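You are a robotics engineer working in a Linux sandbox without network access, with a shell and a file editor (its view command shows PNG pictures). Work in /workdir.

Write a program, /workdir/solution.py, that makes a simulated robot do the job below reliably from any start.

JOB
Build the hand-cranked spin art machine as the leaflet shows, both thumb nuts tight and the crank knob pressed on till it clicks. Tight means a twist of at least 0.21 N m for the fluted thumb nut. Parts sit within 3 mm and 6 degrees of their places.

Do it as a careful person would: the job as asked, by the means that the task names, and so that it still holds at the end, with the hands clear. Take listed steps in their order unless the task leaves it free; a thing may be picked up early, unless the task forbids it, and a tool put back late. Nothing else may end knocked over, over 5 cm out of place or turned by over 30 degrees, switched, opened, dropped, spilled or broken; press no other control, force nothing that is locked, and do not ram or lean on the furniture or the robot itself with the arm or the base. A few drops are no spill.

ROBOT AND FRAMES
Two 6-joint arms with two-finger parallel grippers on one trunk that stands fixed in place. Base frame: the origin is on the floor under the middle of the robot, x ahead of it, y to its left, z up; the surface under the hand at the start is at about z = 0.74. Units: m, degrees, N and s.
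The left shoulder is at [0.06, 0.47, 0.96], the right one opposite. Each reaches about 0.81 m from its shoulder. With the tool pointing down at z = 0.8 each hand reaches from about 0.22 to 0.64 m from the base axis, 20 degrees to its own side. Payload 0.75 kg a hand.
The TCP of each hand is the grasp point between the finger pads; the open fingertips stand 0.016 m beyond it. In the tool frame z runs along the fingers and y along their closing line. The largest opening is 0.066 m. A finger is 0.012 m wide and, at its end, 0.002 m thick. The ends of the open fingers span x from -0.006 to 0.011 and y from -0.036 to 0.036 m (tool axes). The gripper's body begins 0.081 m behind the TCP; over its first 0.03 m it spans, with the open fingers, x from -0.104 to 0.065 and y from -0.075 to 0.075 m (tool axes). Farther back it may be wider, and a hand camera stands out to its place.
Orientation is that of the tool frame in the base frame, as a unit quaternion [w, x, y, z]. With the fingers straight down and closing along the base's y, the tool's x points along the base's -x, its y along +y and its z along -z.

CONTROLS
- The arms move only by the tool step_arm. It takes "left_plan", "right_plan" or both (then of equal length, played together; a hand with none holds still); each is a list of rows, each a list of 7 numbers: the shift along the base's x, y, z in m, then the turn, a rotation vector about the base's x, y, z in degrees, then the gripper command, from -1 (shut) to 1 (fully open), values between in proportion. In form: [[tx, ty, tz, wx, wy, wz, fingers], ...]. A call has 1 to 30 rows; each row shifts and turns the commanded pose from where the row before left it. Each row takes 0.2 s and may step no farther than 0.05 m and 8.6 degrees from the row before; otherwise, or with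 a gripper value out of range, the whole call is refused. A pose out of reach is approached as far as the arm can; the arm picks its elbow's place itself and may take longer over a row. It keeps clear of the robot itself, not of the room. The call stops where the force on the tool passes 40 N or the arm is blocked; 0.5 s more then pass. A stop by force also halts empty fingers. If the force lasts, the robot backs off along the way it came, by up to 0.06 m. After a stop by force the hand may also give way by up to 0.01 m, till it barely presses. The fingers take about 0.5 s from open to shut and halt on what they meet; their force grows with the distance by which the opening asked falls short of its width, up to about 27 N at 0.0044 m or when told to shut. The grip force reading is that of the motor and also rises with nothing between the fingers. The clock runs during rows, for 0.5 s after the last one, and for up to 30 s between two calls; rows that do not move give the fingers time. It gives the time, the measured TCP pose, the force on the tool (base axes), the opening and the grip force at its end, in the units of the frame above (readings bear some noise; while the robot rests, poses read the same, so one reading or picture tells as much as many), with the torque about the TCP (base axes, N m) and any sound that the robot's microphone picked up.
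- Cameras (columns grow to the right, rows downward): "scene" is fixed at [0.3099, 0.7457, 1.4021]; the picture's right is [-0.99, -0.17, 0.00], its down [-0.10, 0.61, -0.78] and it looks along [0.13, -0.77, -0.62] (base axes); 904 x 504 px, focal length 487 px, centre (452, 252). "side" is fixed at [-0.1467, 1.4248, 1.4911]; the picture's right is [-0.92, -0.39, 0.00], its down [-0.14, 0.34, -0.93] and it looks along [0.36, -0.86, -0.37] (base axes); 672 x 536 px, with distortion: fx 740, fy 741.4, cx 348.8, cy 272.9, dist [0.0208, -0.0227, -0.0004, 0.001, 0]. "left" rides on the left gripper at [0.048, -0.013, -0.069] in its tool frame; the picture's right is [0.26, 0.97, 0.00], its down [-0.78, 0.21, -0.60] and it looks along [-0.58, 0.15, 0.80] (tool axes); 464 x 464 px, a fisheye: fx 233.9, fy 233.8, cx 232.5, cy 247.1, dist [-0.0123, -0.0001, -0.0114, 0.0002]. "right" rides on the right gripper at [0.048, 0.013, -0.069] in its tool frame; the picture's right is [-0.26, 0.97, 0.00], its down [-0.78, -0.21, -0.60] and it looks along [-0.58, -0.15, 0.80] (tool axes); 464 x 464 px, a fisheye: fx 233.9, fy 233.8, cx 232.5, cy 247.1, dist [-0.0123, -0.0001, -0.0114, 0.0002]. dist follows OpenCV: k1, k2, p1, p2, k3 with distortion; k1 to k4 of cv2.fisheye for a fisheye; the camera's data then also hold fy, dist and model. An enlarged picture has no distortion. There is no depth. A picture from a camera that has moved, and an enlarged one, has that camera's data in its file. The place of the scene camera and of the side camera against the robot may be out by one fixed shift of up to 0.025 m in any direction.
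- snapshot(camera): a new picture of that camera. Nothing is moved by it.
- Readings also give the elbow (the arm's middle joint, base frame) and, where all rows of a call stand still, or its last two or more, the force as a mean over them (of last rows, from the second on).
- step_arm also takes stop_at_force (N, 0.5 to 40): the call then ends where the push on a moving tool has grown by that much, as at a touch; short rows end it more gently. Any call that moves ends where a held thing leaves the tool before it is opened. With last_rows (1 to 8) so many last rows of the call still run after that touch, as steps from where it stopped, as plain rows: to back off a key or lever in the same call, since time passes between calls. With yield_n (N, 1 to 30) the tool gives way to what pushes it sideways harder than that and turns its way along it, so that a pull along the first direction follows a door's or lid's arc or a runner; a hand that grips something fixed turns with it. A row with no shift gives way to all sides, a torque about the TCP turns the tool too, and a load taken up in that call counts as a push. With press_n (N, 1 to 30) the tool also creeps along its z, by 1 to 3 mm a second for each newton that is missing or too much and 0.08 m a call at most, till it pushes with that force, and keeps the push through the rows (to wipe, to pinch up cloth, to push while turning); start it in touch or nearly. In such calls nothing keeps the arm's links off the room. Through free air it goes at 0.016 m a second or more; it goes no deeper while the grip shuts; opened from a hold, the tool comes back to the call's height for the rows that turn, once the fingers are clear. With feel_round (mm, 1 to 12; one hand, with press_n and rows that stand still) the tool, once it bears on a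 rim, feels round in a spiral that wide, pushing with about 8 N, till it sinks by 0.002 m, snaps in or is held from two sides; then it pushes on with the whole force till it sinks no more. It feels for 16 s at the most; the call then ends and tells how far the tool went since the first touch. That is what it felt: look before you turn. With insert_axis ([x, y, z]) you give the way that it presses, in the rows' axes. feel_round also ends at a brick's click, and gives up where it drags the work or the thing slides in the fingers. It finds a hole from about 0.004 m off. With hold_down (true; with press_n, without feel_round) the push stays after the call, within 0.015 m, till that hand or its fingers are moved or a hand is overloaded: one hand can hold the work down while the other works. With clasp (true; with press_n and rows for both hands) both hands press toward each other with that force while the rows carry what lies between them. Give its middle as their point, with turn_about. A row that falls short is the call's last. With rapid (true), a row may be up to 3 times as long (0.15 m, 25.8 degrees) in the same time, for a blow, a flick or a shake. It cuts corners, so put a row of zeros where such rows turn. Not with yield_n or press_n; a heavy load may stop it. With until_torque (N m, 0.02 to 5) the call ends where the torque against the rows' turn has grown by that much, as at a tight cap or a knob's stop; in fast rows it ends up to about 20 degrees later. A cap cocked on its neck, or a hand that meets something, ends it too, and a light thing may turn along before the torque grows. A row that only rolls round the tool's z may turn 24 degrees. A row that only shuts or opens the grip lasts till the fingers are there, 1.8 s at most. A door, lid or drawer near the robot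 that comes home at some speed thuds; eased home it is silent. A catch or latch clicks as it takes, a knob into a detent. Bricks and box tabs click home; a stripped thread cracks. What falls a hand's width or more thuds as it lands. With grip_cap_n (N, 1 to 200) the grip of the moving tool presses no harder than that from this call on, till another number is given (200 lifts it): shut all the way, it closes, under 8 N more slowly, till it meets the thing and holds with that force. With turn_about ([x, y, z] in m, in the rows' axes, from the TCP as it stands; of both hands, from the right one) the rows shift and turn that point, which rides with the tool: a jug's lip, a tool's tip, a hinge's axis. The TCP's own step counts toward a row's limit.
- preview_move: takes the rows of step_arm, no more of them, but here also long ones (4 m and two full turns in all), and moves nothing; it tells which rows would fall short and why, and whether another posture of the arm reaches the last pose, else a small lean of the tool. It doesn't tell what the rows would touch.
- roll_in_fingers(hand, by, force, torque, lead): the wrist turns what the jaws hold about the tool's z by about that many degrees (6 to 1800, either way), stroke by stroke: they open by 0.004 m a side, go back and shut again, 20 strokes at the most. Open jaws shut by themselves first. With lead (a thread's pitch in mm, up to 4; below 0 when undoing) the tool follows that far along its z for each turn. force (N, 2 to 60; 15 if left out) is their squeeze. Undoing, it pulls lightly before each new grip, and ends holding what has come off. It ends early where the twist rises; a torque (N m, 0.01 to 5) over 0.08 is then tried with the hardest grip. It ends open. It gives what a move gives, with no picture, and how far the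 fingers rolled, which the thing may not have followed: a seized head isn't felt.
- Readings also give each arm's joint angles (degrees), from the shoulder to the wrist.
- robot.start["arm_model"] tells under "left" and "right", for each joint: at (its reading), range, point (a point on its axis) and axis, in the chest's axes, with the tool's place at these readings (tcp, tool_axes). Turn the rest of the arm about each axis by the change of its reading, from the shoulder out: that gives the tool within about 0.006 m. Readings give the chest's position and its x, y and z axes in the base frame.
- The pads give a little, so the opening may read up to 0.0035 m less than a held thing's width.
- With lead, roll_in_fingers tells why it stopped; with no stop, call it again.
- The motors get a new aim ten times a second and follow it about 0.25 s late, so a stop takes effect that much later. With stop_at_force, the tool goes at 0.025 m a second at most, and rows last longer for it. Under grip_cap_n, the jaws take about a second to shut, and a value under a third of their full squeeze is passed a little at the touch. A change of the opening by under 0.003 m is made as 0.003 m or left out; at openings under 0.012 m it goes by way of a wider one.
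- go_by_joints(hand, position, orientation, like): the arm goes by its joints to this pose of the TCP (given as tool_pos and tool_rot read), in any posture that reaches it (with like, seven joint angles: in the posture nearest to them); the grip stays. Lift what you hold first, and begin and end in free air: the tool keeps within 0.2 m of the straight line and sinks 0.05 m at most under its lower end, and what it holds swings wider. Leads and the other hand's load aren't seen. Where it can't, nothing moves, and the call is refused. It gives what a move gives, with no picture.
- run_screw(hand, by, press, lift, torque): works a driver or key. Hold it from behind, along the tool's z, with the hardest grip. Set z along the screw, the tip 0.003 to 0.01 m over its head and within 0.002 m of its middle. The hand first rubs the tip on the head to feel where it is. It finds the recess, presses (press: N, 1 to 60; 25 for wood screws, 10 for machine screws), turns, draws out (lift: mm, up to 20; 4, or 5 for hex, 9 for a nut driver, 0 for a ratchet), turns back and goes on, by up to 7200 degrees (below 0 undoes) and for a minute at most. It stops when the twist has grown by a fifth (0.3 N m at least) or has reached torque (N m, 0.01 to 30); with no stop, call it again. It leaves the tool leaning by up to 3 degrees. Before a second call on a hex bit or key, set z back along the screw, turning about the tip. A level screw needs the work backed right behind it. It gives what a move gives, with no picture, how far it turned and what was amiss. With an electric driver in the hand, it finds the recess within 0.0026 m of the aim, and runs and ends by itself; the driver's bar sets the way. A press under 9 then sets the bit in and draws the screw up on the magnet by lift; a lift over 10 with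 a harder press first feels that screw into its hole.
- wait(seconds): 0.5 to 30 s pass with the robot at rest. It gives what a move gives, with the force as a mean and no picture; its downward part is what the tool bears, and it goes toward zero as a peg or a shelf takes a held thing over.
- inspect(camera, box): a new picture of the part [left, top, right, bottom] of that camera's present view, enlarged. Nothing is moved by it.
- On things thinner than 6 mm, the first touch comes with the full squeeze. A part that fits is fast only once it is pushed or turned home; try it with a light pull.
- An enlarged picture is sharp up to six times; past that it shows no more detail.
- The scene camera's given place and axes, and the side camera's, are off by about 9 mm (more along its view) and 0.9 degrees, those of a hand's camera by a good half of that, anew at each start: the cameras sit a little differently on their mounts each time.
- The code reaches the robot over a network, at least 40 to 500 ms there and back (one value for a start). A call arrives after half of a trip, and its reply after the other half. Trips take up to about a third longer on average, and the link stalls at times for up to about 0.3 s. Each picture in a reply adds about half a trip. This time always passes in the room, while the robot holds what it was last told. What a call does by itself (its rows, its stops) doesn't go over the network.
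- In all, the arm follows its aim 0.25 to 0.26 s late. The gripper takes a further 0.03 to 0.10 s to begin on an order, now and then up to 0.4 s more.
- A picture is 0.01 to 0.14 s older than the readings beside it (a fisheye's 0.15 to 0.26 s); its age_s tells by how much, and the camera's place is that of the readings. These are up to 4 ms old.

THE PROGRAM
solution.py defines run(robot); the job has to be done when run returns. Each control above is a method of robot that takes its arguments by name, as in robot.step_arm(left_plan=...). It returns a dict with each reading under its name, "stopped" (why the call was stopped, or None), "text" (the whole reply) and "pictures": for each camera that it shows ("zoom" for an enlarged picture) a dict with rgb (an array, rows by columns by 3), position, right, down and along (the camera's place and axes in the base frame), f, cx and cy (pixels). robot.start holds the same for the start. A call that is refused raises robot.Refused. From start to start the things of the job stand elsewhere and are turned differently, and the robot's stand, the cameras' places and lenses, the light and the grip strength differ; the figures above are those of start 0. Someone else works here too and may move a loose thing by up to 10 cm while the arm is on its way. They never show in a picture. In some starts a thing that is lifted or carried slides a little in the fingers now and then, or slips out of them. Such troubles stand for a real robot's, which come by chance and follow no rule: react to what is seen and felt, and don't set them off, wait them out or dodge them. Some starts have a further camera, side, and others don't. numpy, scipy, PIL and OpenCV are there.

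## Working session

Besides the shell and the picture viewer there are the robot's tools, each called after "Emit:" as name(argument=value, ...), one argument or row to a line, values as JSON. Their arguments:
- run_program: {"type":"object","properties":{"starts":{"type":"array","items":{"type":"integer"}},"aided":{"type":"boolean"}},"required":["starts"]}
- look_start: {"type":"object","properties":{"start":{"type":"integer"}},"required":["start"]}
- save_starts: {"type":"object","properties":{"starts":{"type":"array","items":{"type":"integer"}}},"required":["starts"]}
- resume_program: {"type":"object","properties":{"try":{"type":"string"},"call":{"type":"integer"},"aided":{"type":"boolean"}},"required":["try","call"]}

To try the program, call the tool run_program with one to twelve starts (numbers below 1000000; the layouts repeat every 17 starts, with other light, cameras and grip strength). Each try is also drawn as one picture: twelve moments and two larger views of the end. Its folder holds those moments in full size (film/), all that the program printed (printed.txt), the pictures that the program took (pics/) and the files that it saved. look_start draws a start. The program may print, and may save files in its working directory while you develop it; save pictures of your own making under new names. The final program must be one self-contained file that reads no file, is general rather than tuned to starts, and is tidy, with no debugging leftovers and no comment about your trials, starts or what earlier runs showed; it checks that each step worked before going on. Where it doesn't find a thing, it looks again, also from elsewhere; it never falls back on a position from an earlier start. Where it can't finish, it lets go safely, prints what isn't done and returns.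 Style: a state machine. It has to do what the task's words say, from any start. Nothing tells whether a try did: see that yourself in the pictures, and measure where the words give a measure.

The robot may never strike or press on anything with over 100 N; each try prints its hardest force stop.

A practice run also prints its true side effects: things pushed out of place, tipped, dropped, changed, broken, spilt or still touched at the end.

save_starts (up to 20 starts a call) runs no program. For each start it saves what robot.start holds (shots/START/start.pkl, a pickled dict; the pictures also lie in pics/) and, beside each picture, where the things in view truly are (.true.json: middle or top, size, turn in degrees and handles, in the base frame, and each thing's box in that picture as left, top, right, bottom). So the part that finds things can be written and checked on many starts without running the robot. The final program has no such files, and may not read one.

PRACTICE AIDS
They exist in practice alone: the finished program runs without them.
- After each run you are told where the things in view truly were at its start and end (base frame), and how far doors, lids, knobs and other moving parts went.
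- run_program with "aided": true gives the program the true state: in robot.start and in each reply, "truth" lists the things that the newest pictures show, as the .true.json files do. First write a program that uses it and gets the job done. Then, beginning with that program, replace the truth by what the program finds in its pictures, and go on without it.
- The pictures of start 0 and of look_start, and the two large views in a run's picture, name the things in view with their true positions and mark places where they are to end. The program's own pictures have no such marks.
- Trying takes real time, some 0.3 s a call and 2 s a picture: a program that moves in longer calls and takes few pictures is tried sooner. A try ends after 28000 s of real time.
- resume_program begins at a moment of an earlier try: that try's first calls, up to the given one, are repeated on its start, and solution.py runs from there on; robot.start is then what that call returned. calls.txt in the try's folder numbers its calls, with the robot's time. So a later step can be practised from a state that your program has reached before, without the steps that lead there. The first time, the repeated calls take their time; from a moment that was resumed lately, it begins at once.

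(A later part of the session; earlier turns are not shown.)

View /workdir/dev/m.png

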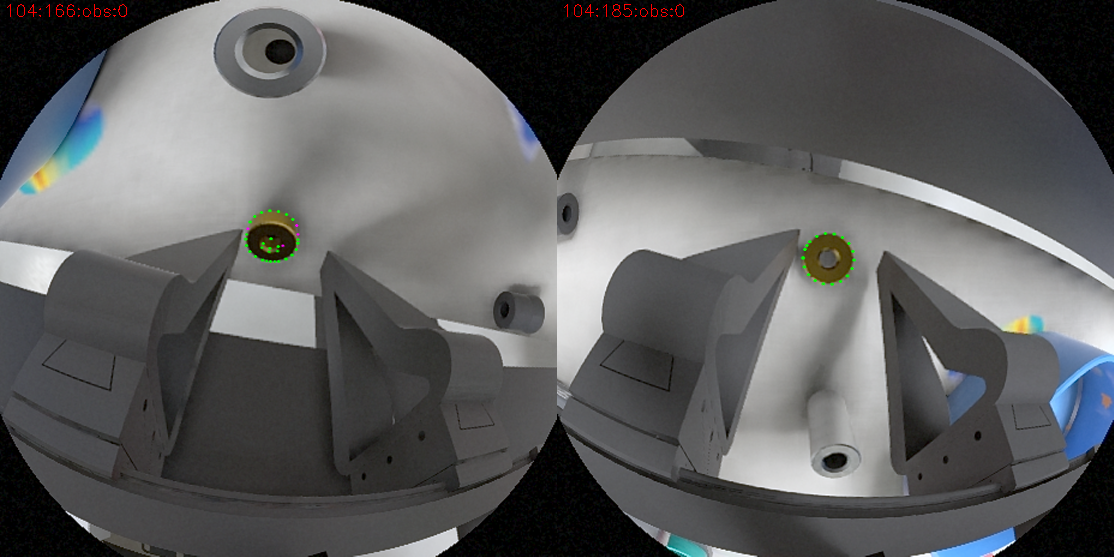

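```bash
cd /workdir && ls src dev runs | head -150 && wc -l src/*.py && cat dev/ctl.json && cat dev/q16.py
```

```text
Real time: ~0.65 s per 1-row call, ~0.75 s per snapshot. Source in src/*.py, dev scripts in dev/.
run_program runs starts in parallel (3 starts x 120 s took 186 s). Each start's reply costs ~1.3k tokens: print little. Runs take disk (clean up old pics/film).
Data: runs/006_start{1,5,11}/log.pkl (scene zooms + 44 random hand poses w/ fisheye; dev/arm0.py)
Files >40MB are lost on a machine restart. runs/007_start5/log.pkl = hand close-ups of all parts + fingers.
dev:
CAM.pkl
H1.pkl
H11.pkl
H5.pkl
W.pkl
W0.pkl
W10.pkl
W12.pkl
W16.pkl
W20.pkl
W7.pkl
__pycache__
arm0.py
build.py
bundle.py
ctl.json
endsheet.py
fv.py
harness.py
kin_test.py
kin_test2.py
layouts.pkl
leaf.png
leaf.py
lg.py
m.png
m1.png
mf.py
mon.sh
n1.py
n2.py
n3.py
n4.py
o1
o1.txt
o11
o2.txt
o28
o5
off.py
params.json
params0.json
plot.py
pshapes.py
q1.py
q10.py
q11.py
q12.py
q13.py
q14.py
q15.py
q16.py
q17.py
q2.py
q3.py
q4.py
q5.py
q6.py
q7.py
q8.py
q9.py
rd.py
rf.py
rh.py
sim.py
simA.txt
simB.txt
sol_027.py
sol_033.py
src_025
src_027
src_029
src_030
src_031
src_032
src_033
src_034
t1.py
t10.py
t11.py
t12.py
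t13.py
t14.py
t15.py
t16.py
t17.py
t18.py
t19.py
t2.py
t20.py
t21.py
t22.py
t23.py
t24.py
t25.py
t26.py
t27.py
t28.py
t29.py
t3.py
t30.py
t31.py
t32.py
t33.py
t34.py
t35.py
t36.py
t37.py
t4.py
t40.py
t41.py
t5.py
t6.py
t7.py
t8.py
t9.out
t9.py
usedev.sh
viz.py
w.py
x1.py
x1s.py
x2.py

runs:
002_start0
003_start0
004_start0
005_start0
006_start1
006_start11
006_start5
007_start5
008_start1
008_start11
008_start5
008_start9
009_start1
009_start11
009_start5
010_start0
010_start10
010_start12
010_start16
010_start20
010_start7
011_start12
012_start11
013_start11
   100 src/a_geom.py
    55 src/b_kin.py
   175 src/c_solids.py
   114 src/d_parts.py
   318 src/e_vision.py
    93 src/f_belief.py
   271 src/g_arm.py
   212 src/h_find.py
   260 src/i_world.py
   112 src/j_space.py
   364 src/k_plan.py
   705 src/l_task.py
  2779 total
{"setbacks":9,"searches":4}
from harness import *
import harness
harness.log=lambda *a:None; harness.snap=lambda *a:None
B,name=loadp('/workdir/runs/034_start115/ck/1422.pkl'); W=B.world
for t in W.things: print(t.kind,t.doubted,t.seat is not None,np.round(mm(t.pose[:3,3]),1),round(yaw(t.pose)),round(tilt(t.pose),1))
for kind in('cradle','canvas'):
  h=W.first(kind); ax=W.first('cradle').pose[:3,3]
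  for deg in(26.7,15,5):
    P_=Planner(W,h,[swung(h.pose,deg,ax)]); print(kind,deg,{a.side:c.min() for a,c in P_.picks.items()},{a.side:c.min() for a,c in P_.puts.items()},cheapest_move(P_.direct()).cost)
```

```bash
cd /workdir && sed -n 1,360p src/l_task.py
```

```text
from k_plan import *


# ---------------------------------------------------------------- the job

# A part, what it goes on, its seat there (mm), the heights over the seat at which it meets a guide (mm),
# and the angle after which it looks the same again if it is to lie in line with the base.
Step = collections.namedtuple("Step", "kind support seat entries period")
STEPS = (*(Step("bush", "base", (x, 0, BUSH_FOOT), (33,), 0) for x in (CRANK_X, MIDDLE_X, SPINDLE_X)),
         Step("crank gear", "base", (CRANK_X, 0, GEAR_FOOT), (25,), 90),
         Step("double gear", "base", (MIDDLE_X, 0, GEAR_FOOT), (25,), 0),
         Step("spindle gear", "base", (SPINDLE_X, 0, GEAR_FOOT), (25,), 90),
         *(Step("pillar", "base", (x, 0, PLATE_TOP), (59,), 0) for x in (STUD_X, -STUD_X)),
         Step("bridge", "base", (0, 0, BRIDGE_FOOT), (37, 21), 0),
         *(Step("nut", "base", (x, 0, BRIDGE_TOP), (10,), 0) for x in (STUD_X, -STUD_X)),
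         Step("teal bottle", "base", (-STUD_X, HOLDER_Y, PLATE_TOP), (14.3,), 0),
         Step("pink bottle", "base", (-STUD_X, -HOLDER_Y, PLATE_TOP), (14.3,), 0),
         Step("bowl", "bridge", (SPINDLE_X, 0, 8), (12,), 0),
         Step("cradle", "spindle gear", (0, 0, 57.3), (12.7,), 180),
         Step("canvas", "cradle", (0, 0, 17), (7,), 0),
         Step("ring", "bowl", (0, 0, RING_FOOT), (8.4,), 0),
         Step("crank arm", "crank gear", (0, 0, 41.5), (12.5,), 360),
         Step("knob", "crank arm", (CRANK_THROW, 0, 12), (15.8,), 0))
TURNS = {"bridge": (0,), "cradle": (0, 90, 180, 270), "canvas": (0, 180), "crank arm": (0, 90, 180, 270)}
# What turns with the works: a part, what rides on it, which of the two is gripped to turn them, and their period.
TURNING = (("crank arm", "knob", "knob", 360), ("cradle", "canvas", "cradle", 180))
LANDMARKS = ("bridge", "bowl", "ring")
PATIENCE = 12
PITCH, FLUTE, ROLL_END, STROKES = 0.00125, 45, 154, 18
FULL_TWIST, LASTING_TWIST = 0.4, 0.3
HALF_TOOTH = 13


class Builder:
    """The state machine. Each state is a method that gives the next state, or None at the end."""

    def __init__(self, robot):
        self.world, self.faults = World(robot), (Setback, robot.Refused, ValueError, LookupError, cv2.error)
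        self.arm = self.move = self.attempt = self.trouble = None
        self.surveyed = False
        self.begin(0)

    def begin(self, done):
        self.done, self.tries, self.world.setbacks, self.world.shunned = done, collections.Counter(), 0, []
        self.scouted, self.tight, self.spin = False, False, 0.0

    def run(self, state):
        while state:
            try:
                state = state()
            except self.faults as fault:
                self.trouble, state = fault, self.recover

    @property
    def step(self):
        return STEPS[min(self.done, len(STEPS) - 1)]

    @property
    def support(self):
        return self.world.first(self.step.support)

    @property
    def clicked(self):
        return any(arm.clicked for arm in self.world.arms.values())

    def count(self, what):
        self.tries[what] += 1
        return self.tries[what]

    # -- getting about

    def travel(self, arm, goal):
        for other in self.world.arms.values():
            if other is not arm:
                self.park(other)
        self.fly(arm, goal)

    def fly(self, arm, goal):
        self.arm, arm.parked = arm, False
        arm.take_aim()
        arm.glide(Space(self.world).route(arm, goal))

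    def park(self, arm):
        if not arm.parked:
            self.fly(arm, pose(tool_rotation(0), (0.25, 0.42 * SIDES[arm.side], 1.03)))
            arm.parked = True

    def rise(self, height=HOVER, pace=0.012):
        self.arm.line(within_reach(self.arm, raised(self.arm.hand, height)), pace, free=False)

    def view(self, arm, point, distance, heading=0, lean=0):
        """Brings the arm's camera to look at a point. Tells whether it can get there."""
        goal = viewpoint(Space(self.world), arm, point, distance, heading, lean)
        if goal is not None:
            arm.asked = OPEN
            self.travel(arm, goal)
            arm.rest()
        return goal is not None

    def nearer_arm(self, point):
        return self.world.arms["left" if point[1] > 0 else "right"]

    # -- finding things

    def calibrate(self):
        """Each arm learns its errors from its own fingers and from the base."""
        world = self.world
        for side, arm in world.arms.items():
            for x, y in ((0.43, 0.1), (0.43, -0.1), (0.35, 0.25), (0.5, 0.0), (0.35, -0.25)):
                if self.view(arm, (x, y * SIDES[side], TABLE_Z), 0.33, -15 * SIDES[side]) and arm.calibrate_mount() \
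                        and (world.base in world.look(arm) if world.base else world.find_base(arm)):
                    break
            else:
                raise Setback("the base is not to be seen")
            for heading, lean, distance in ((-60, 15, 0.3), (15, 25, 0.27)):
                if self.view(arm, world.base.middle + (0, 0.05 * SIDES[side], 0), distance, heading * SIDES[side], lean):
                    world.observe(arm, [arm.picture(), arm.close_up(world.base.points)], [world.base])
        return self.survey

    def vantages(self, wander=0.0):
        grid = np.array([(x, side * y, 0) for side in (-1, 1) for x, y in ((-0.1, 0.12), (0.15, 0.12), (0.15, 0.42), (-0.1, 0.42))])
        random = np.random.default_rng(self.count("vantages"))
        return [(self.world.base.pose[:3, 3] + offset + wander * random.uniform(-1, 1, 3) * (0.07, 0.12, 0),
                 wander * random.uniform(-70, 70)) for offset in grid]

    def scan(self, point, heading, distance, kinds):
        world, arm = self.world, self.nearer_arm(point)
        if self.view(arm, point, distance, heading):
            world.look(arm)
            if not world.leaflet:
                world.find_leaflet(arm)
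            world.discover(arm, kinds or world.missing())

    def survey(self):
        for point, heading in self.vantages():
            self.scan(point, heading, 0.3, KIT)
        for point, heading in self.vantages(1.0):
            if self.world.missing():
                self.scan(point, heading, 0.25, None)
        self.surveyed = True
        return self.choose

    def search(self):
        """Looks for the part that is due, first round where it was, and from new places each time."""
        world, kind = self.world, self.step.kind
        if self.count("search") > PATIENCE or self.tries["in vain"] > 4:
            self.trouble = f"the {kind} is not to be found"
            return self.give_up
        if self.tries["search"] > 1:
            world.fallen.add(kind)
        if self.tries["in vain"]:
            world.distrust()
        places = self.vantages(1.0)
        for lost in [thing for thing in world.things if thing.kind == kind and thing.doubted][-1:]:
            places.sort(key=lambda place: np.linalg.norm(place[0] - lost.middle))
            places = [(lost.middle, heading) for _, heading in places[:2]] + places
        known = len(world.loose(kind))
        for point, heading in places:
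            if len(world.loose(kind)) <= known:
                self.scan(point, heading, 0.24, None)
        self.tries["in vain"] += not world.loose(kind)
        return self.choose

    def scout(self):
        """Looks at the square that the next part goes on."""
        gear = self.support
        top = apply(gear.pose, (0, 0, self.step.seat[2] / 1e3))
        for arm in sorted(self.world.arms.values(), key=lambda arm: -top[1] * SIDES[arm.side]):
            for heading in (-30, 15):
                if self.view(arm, top, 0.16, heading * SIDES[arm.side], 10):
                    self.world.observe(arm, [arm.picture()], self.landmarks())
                    self.scouted = self.world.find_square(arm, gear)
                    if self.scouted:
                        return self.choose
        raise Setback(f"the square on the {gear.kind} is not to be seen")

    def landmarks(self):
        return [self.world.base] + [thing for thing in self.world.certain if thing.seat is not None and thing.kind not in SQUARES
                                    and thing.kind in (*LANDMARKS, self.step.support)]

    # -- choosing

    def seats(self, part):
        """The poses in which the part is in its place, and what it costs that they are out of line with the base."""
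        step, support = self.step, self.support
        place = apply(support.pose, np.array(step.seat) / 1e3)
        angles = yaw(support.pose) + support.square + np.array(TURNS.get(step.kind, ANY_WAY), float)
        askew = np.abs(wrapped(angles - yaw(self.world.base.pose), step.period or 360)) * bool(step.period)
        overhangs = (step.kind == "crank arm") & (askew > askew.min())
        costs = np.where(overhangs, np.inf, np.minimum(askew / 15, 1) + askew / 90)
        return np.array([pose(rot_z(angle - part.square), place) for angle in angles]), costs

    def best_move(self):
        parts, seat = self.world.loose(self.step.kind), apply(self.support.pose, np.array(self.step.seat) / 1e3)
        parts = [part for part in parts if np.linalg.norm((part.middle - seat)[:2]) < 0.04] or parts
        move = cheapest_move(clearing(self.world) if self.step.kind == "teal bottle" else ())
        if move is NO_MOVE:
            move = plan(self.world, parts, *self.seats(parts[0]), self.step.entries[0] / 1e3 + 0.015)
        return move

    def choose(self):
        if self.done == len(STEPS):
            return self.straighten
        kind = self.step.kind
        if self.count("choice") % PATIENCE == 0:
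            raise Setback(f"there is no headway with the {kind}")
        lost = kind in self.world.fallen and kind in self.world.missing()
        if not self.world.loose(kind) or lost and not self.tries["search"]:
            return self.search
        if self.step.support in SQUARES and not self.scouted:
            return self.scout
        self.move = self.best_move()
        part = self.world.loose(kind)[0]
        if kind == "bridge" and self.move.cost > 7 and self.count("tow") <= 2 and self.push(part, towing(self.world, part)):
            return self.choose
        if self.move is NO_MOVE and self.count("shove") % 3 and self.push(part, shoving(self.world, part)):
            return self.choose
        if self.move is NO_MOVE:
            for part in self.world.loose(kind):
                part.doubted = True
            raise Setback(f"the {kind} can't be taken")
        return self.approach

    # -- fetching

    def hover(self, arm, part, grasp):
        """Goes over a part and looks whether it is still there."""
        self.travel(arm, within_reach(arm, backed(part.pose @ grasp, HOVER)))
        arm.rest()
        self.world.look(arm)
        there = self.world.confirm(arm, part, self.round_pad(part, grasp))
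        if not there:
            self.world.fallen |= {part.kind} if self.count("gone") > 1 else set()
            self.world.discover(arm, self.world.missing())
        return there

    @staticmethod
    def round_pad(part, grasp):
        points = part.points
        return points[(np.linalg.norm(points - apply(part.pose @ grasp, PAD), axis=1) < 0.065) | (part.shape.radius < 0.06)]

    def approach(self):
        move = self.move
        arm, part, planned = move.arm, move.part, move.part.middle
        arm.asked, self.attempt = opening_for(move.grasp.width), part.pose @ move.grasp.taken
        if not self.hover(arm, part, move.grasp.taken):
            return self.choose
        if part.kind in SQUARES and tilt(part.pose) < 20:
            self.world.find_square(arm, part)
        self.move = self.best_move() if self.world.loose(self.step.kind) else NO_MOVE
        if self.move.part is not part or self.move.arm is not arm:
            if self.count("rethink") % 2 or np.linalg.norm(part.middle - planned) > 0.008:
                return self.choose
            self.move = move
        off = difference(backed(part.pose @ self.move.grasp.taken, HOVER), arm.hand)
        arm.asked = opening_for(self.move.grasp.width)
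        if np.linalg.norm(off[:2]) > 0.012 or np.linalg.norm(off[3:]) > 0.15:
            if not self.hover(arm, part, self.move.grasp.taken):
                return self.choose
        return self.take

    def reach_down(self, arm, part, grasp):
        """Lowers the fingers to a pose on the part, with a last look on the way."""
        arm.home_in(within_reach(arm, backed(part.pose @ grasp, HOVER)), PAD, 0.003, tries=2)
        arm.line(backed(part.pose @ grasp, 0.012), 0.015)
        arm.rest()
        view = arm.picture()
        if part.seat is not None:
            self.world.observe(arm, [view], self.landmarks())
        elif not self.world.confirm(arm, part, self.round_pad(part, grasp)):
            raise Setback(f"the {part.kind} is not where it was")
        goal = part.pose @ grasp
        arm.line(backed(goal, 0.004), 0.006)
        arm.home_in(backed(goal, 0.004), PAD, 0.0012, 0.03, 3)
        arm.line(goal, 0.004, free=False)
        arm.home_in(goal, PAD, 0.0015, 0.03, 1, free=False)

    def take(self):
        arm, part, grasp = self.arm, self.move.part, self.move.grasp
        self.attempt = part.pose @ grasp.taken
        self.reach_down(arm, part, grasp.taken)
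        arm.grip(0)
        if not self.grips():
            self.world.belief.reset(part, on_table(part))
            raise Setback(f"the fingers missed the {part.kind}")
        self.world.things.remove(part)
        arm.held, arm.grasp = part, grasp.held
        if part.points[:, 2].min() < TABLE_Z + 0.004 and not part.propped:
            part.home = part.pose
        part.propped = False
        if part.kind == "nut" and self.depth_on_guide() and tilt(part.pose) < 5:
            return self.tighten
        self.lift()
        arm.rest()
        self.look_at_hold()
        self.attempt = None
        return self.carry

    def depth_on_guide(self):
        """How far down the held part is on the guide that leads to its seat."""
        arm = self.arm
        off = difference(arm.hand @ inv(arm.grasp), self.seats(arm.held)[0][0])
        return max(self.step.entries[0] / 1e3 - off[2], 0) * (np.linalg.norm(off[:2]) < 0.005)

    def lift(self):
        self.rise(0.015 + self.depth_on_guide(), 0.008)

    def grips(self):
        return -0.006 < self.arm.opening - self.move.grasp.width < 0.003

    def look_at_hold(self, *also):
        arm = self.arm
        if not self.grips():
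            raise Setback(f"the {arm.held.kind} has slipped")
        arm.own_things()
        views = [arm.picture(), arm.close_up(np.vstack([self.round_pad(arm.held, arm.grasp), *also]))]
        self.world.check_hold(arm, views)
        return views

    def push(self, part, way):
        """Slides a part over the table with the shut fingers. Tells whether there was a way to try."""
        if not way:
            return False
        (arm, touch, slide), before = way, part.pose
        arm.asked = 0.02
        if self.hover(arm, part, touch) and np.linalg.norm(difference(part.pose, before)[3:]) < 0.4:
            arm.grip(0)
            self.reach_down(arm, part, touch)
            part.pose = shift(*slide) @ part.pose
            self.world.belief.reset(part, spread([8, 8, 0.3], [0.3, 0.3, 4]))
            with contextlib.suppress(Stopped):
                arm.line(part.pose @ touch, 0.005, free=False, stop_at_force=28)
            arm.line(shift(*-0.004 * unit(slide)) @ arm.hand, free=False)
            self.rise()
            arm.asked = OPEN
            self.hover(arm, part, touch)
        return True

    # -- placing

    @property
    def goal(self):
        move = self.move
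        return self.seats(move.part)[0][move.seat] @ pose(rot_z(self.spin)) if move.spot is None else move.spot

    def hand_over_goal(self, height):
        return raised(self.goal, height) @ self.arm.grasp

    def carry(self):
        """Brings the part over its goal; a bottle higher, so that it stands out from its holder of the same colour."""
        self.spin, height = 0.0, self.step.entries[0] / 1e3 if self.move.spot is None else 0.0
        self.travel(self.arm, within_reach(self.arm, self.hand_over_goal(height + (0.04 if "bottle" in self.move.part.kind else 0.012))))
        return self.insert if self.move.spot is None else self.set_down

    @property
    def offset(self):
        """The twist that takes the held part from its goal to where it is."""
        return difference(self.arm.hand @ inv(self.arm.grasp), self.goal)

    def sink(self, height, pace=0.005, free=False):
```

```bash
cd /workdir && sed -n 360,705p src/l_task.py
```

```text
    def sink(self, height, pace=0.005, free=False):
        """Lowers the part in one go till its foot is so high over its goal."""
        self.arm.line(self.hand_over_goal(height), pace, free=free)

    def feed(self, height, sway=0.0015, twist=0.0, patience=9, clear=np.inf, stride=0.002, bias=np.zeros(2)):
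        """Lowers the part in small steps, so that it presses lightly at most. Where it is held up, it is worked
        sideways and to and fro. Above the height `clear` it touches nothing. Tells whether it got down."""
        arm, stalls, lowest = self.arm, 0, self.offset[2]
        lever = np.clip(arm.held.shape.radius, 0.04, 0.16)
        while self.offset[2] > height + 0.001 and stalls < patience:
            level = max(self.offset[2] - stride, height) - 0.0005 * min(stalls, 4)
            search = max(stalls - 2, 0)
            aside = bias + sway * min(search / 2, 1.5) * np.array([np.cos(2.4 * search), np.sin(2.4 * search)])
            turn = np.radians(twist) * min(stalls, 4) / 4 * (-1) ** stalls
            arm.nudge(twisted(self.goal, np.r_[aside, level, 0, 0, turn]) @ arm.grasp, inv(arm.grasp)[:3, 3], lever,
                      free=level > clear)
            stalls = stalls + 1 if self.offset[2] > lowest - 0.0008 else 0
            lowest = min(lowest, self.offset[2]) if stalls == 0 else lowest
            bias = np.clip(bias - 0.6 * self.offset[:2], -0.002, 0.002) if stalls in (1, 2) else bias * 0.7
        return self.offset[2] <= height + 0.001

    def set_down(self):
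        self.arm.rest()
        self.look_at_hold()
        self.sink(0.005)
        for height, patience in ((0.0015, 6), (0.0, 2)):
            self.feed(height, 0.0, patience=patience, clear=0.002)
        return self.topple if self.move.topples else self.release

    def topple(self):
        """Lets a tilted part fall on its feet, and draws the fingers out from under it."""
        arm, part = self.arm, self.arm.held
        self.hand_over()
        arm.grip(OPEN)
        arm.line(within_reach(arm, withdrawn(arm.hand, part)), 0.01, free=False)
        self.rise()
        part.doubted = True
        self.world.fallen.add(part.kind)
        return self.choose

    def line_up(self, entry):
        """Looks at the part and its seat, and brings the part's mouth right over its guide."""
        arm, world = self.arm, self.world
        arm.rest()
        guide = apply(self.goal, np.outer((0, entry), UP))
        views = self.look_at_hold(guide)
        if arm.held.score < GOOD_FIT and self.count("unclear") <= 2:
            raise Setback(f"it is unclear how the {arm.held.kind} is held")
        world.observe(arm, views, self.landmarks())
        for height in (entry + 0.008, entry + 0.004):
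            if self.offset[2] > height + 0.0015:
                self.sink(height, 0.004, free=True)
        self.centre(min(self.offset[2], entry + 0.004), free=True)
        if np.linalg.norm(self.offset[:2]) > 0.004:
            self.tries["retry"] += 1
            raise Setback(f"the {arm.held.kind} can't be brought over its seat")

    def centre(self, height, free=False):
        arm = self.arm
        arm.home_in(self.hand_over_goal(height), inv(arm.grasp)[:3, 3], 0.0009, np.clip(arm.held.shape.radius, 0.04, 0.16), 3,
                    free=free)

    def ease(self):
        """Frees a part that is held up on its guide: lifts it a little, sets it straight and turns a gear's teeth on."""
        height = self.offset[2] + 0.003
        self.sink(height)
        self.arm.rest()
        self.look_at_hold()
        if "gear" in self.step.kind:
            self.spin += np.sign(self.arm.rolled) * HALF_TOOTH / self.count("spin") ** 0.5
        self.sink(height)
        self.centre(height)

    def insert(self):
        step = self.step
        for arm in self.world.arms.values():
            arm.clicked = False
        for entry in [entry / 1e3 for entry in step.entries]:
            self.line_up(entry)
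            if step.kind == "nut":
                for patience in (3, 7):
                    if self.offset[2] > entry - 0.001:
                        self.feed(entry - 0.003, patience=patience, clear=entry)
                return self.tighten
            if not self.feed(max(entry - 0.006, 0.0), twist=4 * (step.kind in TURNS), clear=entry):
                raise Setback(f"the {step.kind} does not go on")
        low, stride = (0.003, 0.002) if step.kind == "knob" else (0.001, 0.004)
        for attempt in range(3):
            away = np.clip(-self.offset[:2], -0.0012, 0.0012) * bool(attempt)
            if attempt:
                self.ease()
            self.feed(low, 0.0005 + 0.0005 * attempt, 4 * ("gear" in step.kind), 4 + attempt, stride=stride, bias=away)
            if self.offset[2] < low + 0.0025:
                return self.release
        raise Setback(f"the {step.kind} does not go home")

    def hand_over(self):
        """The held part is taken to stay where it is."""
        arm = self.arm
        arm.own_things()
        self.world.add(arm.held, on_table(arm.held))
        arm.held = None

    def let_go(self):
        self.arm.grip(opening_for(self.move.grasp.width))
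        self.arm.line(within_reach(self.arm, backed(self.arm.hand, HOVER)), 0.012, free=False)

    def release(self):
        arm, part, goal = self.arm, self.arm.held, self.goal
        self.hand_over()
        self.let_go()
        if self.move.spot is not None:
            part.pose = goal
            if not self.hover(arm, part, self.move.grasp.held):
                self.world.fallen.add(part.kind)
            return self.choose
        return self.press if part.kind == "knob" else self.check

    def tighten(self):
        """Screws the nut down stroke by stroke, briskly while it is high. A grip off its middle can bind,
        so the nut counts as tight only once it takes the full twist in two grips running."""
        arm, height, turned, twists, self.tight = self.arm, self.offset[2], 0.0, 0, False
        start = shift(*(self.goal[:3, 3] - apply(arm.hand, ON_AXIS))[:2]) @ arm.hand
        self.hand_over()
        for _ in range(STROKES):
            before = arm.rolled
            brisk = height - (turned + ROLL_END - before) / 360 * PITCH > 0.0006
            resists = twists or self.stroke(23.9 if brisk else 8)
            twists = twists + 1 if resists and self.grips() and self.twist_home() else 0
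            turned += arm.rolled - before
            if twists == 2:
                self.tight = True
                print(f"The nut holds a twist of {arm.twist:.2f} N m.")
            if self.tight or not self.grips():
                break
            arm.grip(opening_for(self.move.grasp.width))
            arm.take_aim()
            arm.roll(-FLUTE * ((arm.rolled + ROLL_END + 8) // FLUTE), 23.9)
            lower = arm.joints_for(raised(start, -min(turned / 360 * PITCH, height)))
            arm.home_in(arm.hand_at(np.r_[lower[:5], arm.q[5]]), PAD, 0.001, tries=2, free=False)
            arm.grip(0)
        self.let_go()
        return self.check

    def stroke(self, pace):
        """Turns the hand as far as the wrist goes. Tells whether the twist rose before that."""
        try:
            self.arm.roll(ROLL_END - self.arm.rolled, pace, until_torque=0.2)
        except Stopped:
            return True
        return False

    def twist_home(self):
        """Turns on a little at a time. Tells whether the nut has taken the full twist."""
        arm = self.arm
        for _ in range(14):
            arm.roll(1.2, 2)
            if arm.twist > FULL_TWIST:
                arm.rest(1.0)
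                if arm.twist > LASTING_TWIST:
                    return True
        return False

    def press(self):
        """Pushes the knob down with the shut fingers, harder and harder till it clicks."""
        knob = self.move.part
        arm, touch = pressing(self.world, knob)
        arm.asked = OPEN
        self.travel(arm, within_reach(arm, raised(knob.pose @ touch, 0.03)))
        arm.rest()
        found, aside = self.measure(), np.zeros(2)
        if found.score < GOOD_FIT or np.linalg.norm(difference(found.pose, self.goal)[:2]) > 0.004:
            return self.check
        top = pose(knob.pose[:3, :3], found.pose[:3, 3]) @ touch
        arm.grip(0)
        for height in (0.008, 0.003):
            arm.line(raised(top, height), 0.005)
        arm.home_in(raised(top, 0.003), (0, 0, TIP), 0.001, 0.03, 3)
        with contextlib.suppress(Stopped):
            for depth in np.arange(0.003, 0.06, 0.003):
                aside += 0.7 * arm.miss(top, (0, 0, TIP))[:2]
                arm.follow([arm.joints_for(shift(*aside, -depth) @ top)], free=False)
                if self.clicked or arm.force[2] > 36:
                    break
        self.rise(0.004, 0.002)
        self.rise(0.03)
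        arm.grip(OPEN)
        return self.check

    def measure(self):
        """The part as one look finds it near its seat."""
        arm, world, part = self.arm, self.world, self.move.part
        part.pose = self.goal
        views = [arm.picture(), arm.close_up(self.round_pad(part, self.move.grasp.held))]
        world.observe(arm, views, self.landmarks())
        others, tries = [thing for thing in world.scene(arm) if thing is not part], []
        for height in np.arange(0, self.step.entries[0] / 1e3, 0.006):
            tries.append(Thing(part.kind, raised(self.goal, height)))
            tries[-1].score = fit_alone(views, arm.camera, tries[-1], others, spread([1, 1, 3], [2, 2, 10]), 5).overall
            if tries[-1].score > GOOD_FIT + 0.15:
                break
        return max(tries, key=lambda thing: thing.score)

    def in_seat(self, found):
        off = difference(found.pose, self.goal)
        return found.score > GOOD_FIT and np.linalg.norm(off[:2]) < 0.003 and tilt(found.pose) < 4 \
            and abs(off[2]) < (0.003 if self.tight else 0.002)

    def check(self):
        """Looks whether the part is in its seat, if need be from other sides. If it isn't, it counts as loose again."""
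        arm, world, part = self.arm, self.world, self.move.part
        arm.rest()
        world.settle()
        last_known, looks = part.pose, [self.measure()]
        for heading in (-45, 0):
            if not self.in_seat(looks[-1]) and self.view(arm, part.middle, 0.17 + part.shape.radius, heading * SIDES[arm.side], 25):
                looks.append(self.measure())
        if part.kind == "knob" and self.in_seat(looks[-1]) and not self.clicked:
            self.trouble = "the knob does not click"
            return self.press if self.count("press") < 3 else self.give_up
        if not (self.in_seat(looks[-1]) or part.kind == "knob" and self.clicked) or part.kind == "nut" and not self.tight:
            found = max(looks, key=lambda thing: thing.score)
            part.doubted = found.score < GOOD_FIT
            part.pose = last_known if part.doubted else found.pose
            world.fallen.add(part.kind)
            world.belief.tie(part, world.base, spread([1, 1, 1.5], [1, 1, 5]))
            raise Setback(f"the {part.kind} is not in its seat")
        part.pose = pose(rot_z(yaw(looks[-1].pose)), (*looks[-1].pose[:2, 3], self.goal[2, 3]))
        part.seat, part.doubted = inv(world.base.pose) @ part.pose, False
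        world.settle()
        self.begin(self.done + 1)
        return self.choose

    def straighten(self):
        """The press on the knob may have turned the works. Brings the crank, then the cradle, in line with the base."""
        world = self.world
        for wheel, rider, handle, period in TURNING:
            wheel, rider, handle = map(world.first, (wheel, rider, handle))
            seat = next(step.seat for step in STEPS if step.kind == rider.kind)
            rider.seat = wheel.seat @ shift(*np.array(seat) / 1e3)
            rider.pose = world.base.pose @ rider.seat
            arm = self.nearer_arm(wheel.middle - (0, 0.03, 0))
            for heading, lean in ((-30, 5), (10, 5), (-60, 20), (35, 20)):
                if self.view(arm, rider.middle, 0.2, heading * SIDES[arm.side], lean):
                    world.observe(arm, [arm.picture()], [world.base, *map(world.first, LANDMARKS)])
                    if world.find_turn(arm, wheel, rider, range(-90, 90, 10)):
                        break
            else:
                self.trouble = f"the {wheel.kind} and the {rider.kind} are not to be seen in their place"
                return self.give_up
            askew = wrapped(yaw(wheel.pose) - yaw(world.base.pose), period)
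            if abs(askew) > (3.5 if self.tries[wheel.kind] < 3 else 5):
                self.trouble = f"the {wheel.kind} does not come in line"
                if self.count(wheel.kind) > PATIENCE:
                    return self.give_up
                self.turn(handle, -askew, wheel, rider)
                return self.straighten
        print("Done: all parts are in their seats, the nuts are tight and the knob has clicked.")
        return self.finish

    def turn(self, handle, whole, wheel, rider):
        """Grips a seated part and swings it about the wheel's axis by the whole angle, or as far as there is room."""
        axis = wheel.pose[:3, 3]
        for degrees in whole / np.array([1, 2, 4]):
            planner = Planner(self.world, handle, [swung(handle.pose, degrees, axis)], ignored=rider)
            move = cheapest_move(planner.direct())
            if move is not NO_MOVE:
                break
        else:
            raise Setback(f"the {handle.kind} can't be turned")
        arm, opening = move.arm, opening_for(move.grasp.width)
        arm.asked = opening
        self.travel(arm, within_reach(arm, raised(handle.pose @ move.grasp.held, HOVER)))
        arm.rest()
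        self.world.observe(arm, [arm.picture()], [self.world.base, *map(self.world.first, LANDMARKS)])
        self.reach_down(arm, handle, move.grasp.held)
        arm.grip(0)
        start = arm.hand
        arm.glide([swung(start, angle, axis) for angle in np.linspace(0, degrees, 12)], 0.004, free=False)
        arm.home_in(swung(start, degrees, axis), PAD, 0.001, tries=2, free=False)
        for thing in (wheel, rider):
            thing.pose = swung(thing.pose, degrees, axis)
            thing.seat = inv(self.world.base.pose) @ thing.pose
        arm.grip(opening)
        self.rise()

    # -- ends

    def recover(self):
        """Gets the hand free after a setback. A held part is tried again, and now and then taken anew."""
        arm, world = self.arm, self.world
        print(f"Setback: {self.trouble}.")
        world.setbacks += 1
        if world.setbacks > PATIENCE:
            return self.give_up
        if self.attempt is not None:
            world.shunned, self.attempt = [*world.shunned, self.attempt], None
        if arm and arm.held and self.grips():
            self.lift()
            if self.count("retry") < 3 and arm.held.score > GOOD_FIT:
                return self.carry
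            self.tries["retry"] = 0
            return self.put_back
        over_seat = arm and arm.held and self.move.spot is None and np.linalg.norm(self.offset[:2]) < 0.06
        if arm and arm.held:
            arm.held.doubted = True
            world.fallen.add(arm.held.kind)
            self.hand_over()
        if arm:
            arm.grip(max(arm.asked, opening_for(arm.opening)))
            self.rise()
        return self.check if over_seat else self.choose if self.surveyed else self.calibrate

    def put_back(self):
        if self.move.part.home is not None:
            self.move = self.move._replace(spot=self.move.part.home, topples=False)
        return self.carry

    def give_up(self):
        """Tells what is not done, and sets down what is held."""
        left = [step.kind for step in STEPS[self.done:]] or ["lining up the crank and the cradle"]
        print(f"Not done: {', '.join(left)} ({self.trouble})")
        arm = self.arm
        with contextlib.suppress(*self.faults):
            if arm and arm.held and arm.held.home is not None:
                self.lift()
                self.put_back()
                self.carry()
                self.set_down()
        with contextlib.suppress(*self.faults):
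            if arm:
                if arm.held:
                    self.hand_over()
                arm.grip(max(arm.asked, opening_for(arm.opening)))
                self.rise()
        return self.finish

    def finish(self):
        for arm in 2 * list(self.world.arms.values()):
            with contextlib.suppress(*self.faults):
                self.park(arm)


def run(robot):
    builder = Builder(robot)
    builder.run(builder.calibrate)
```

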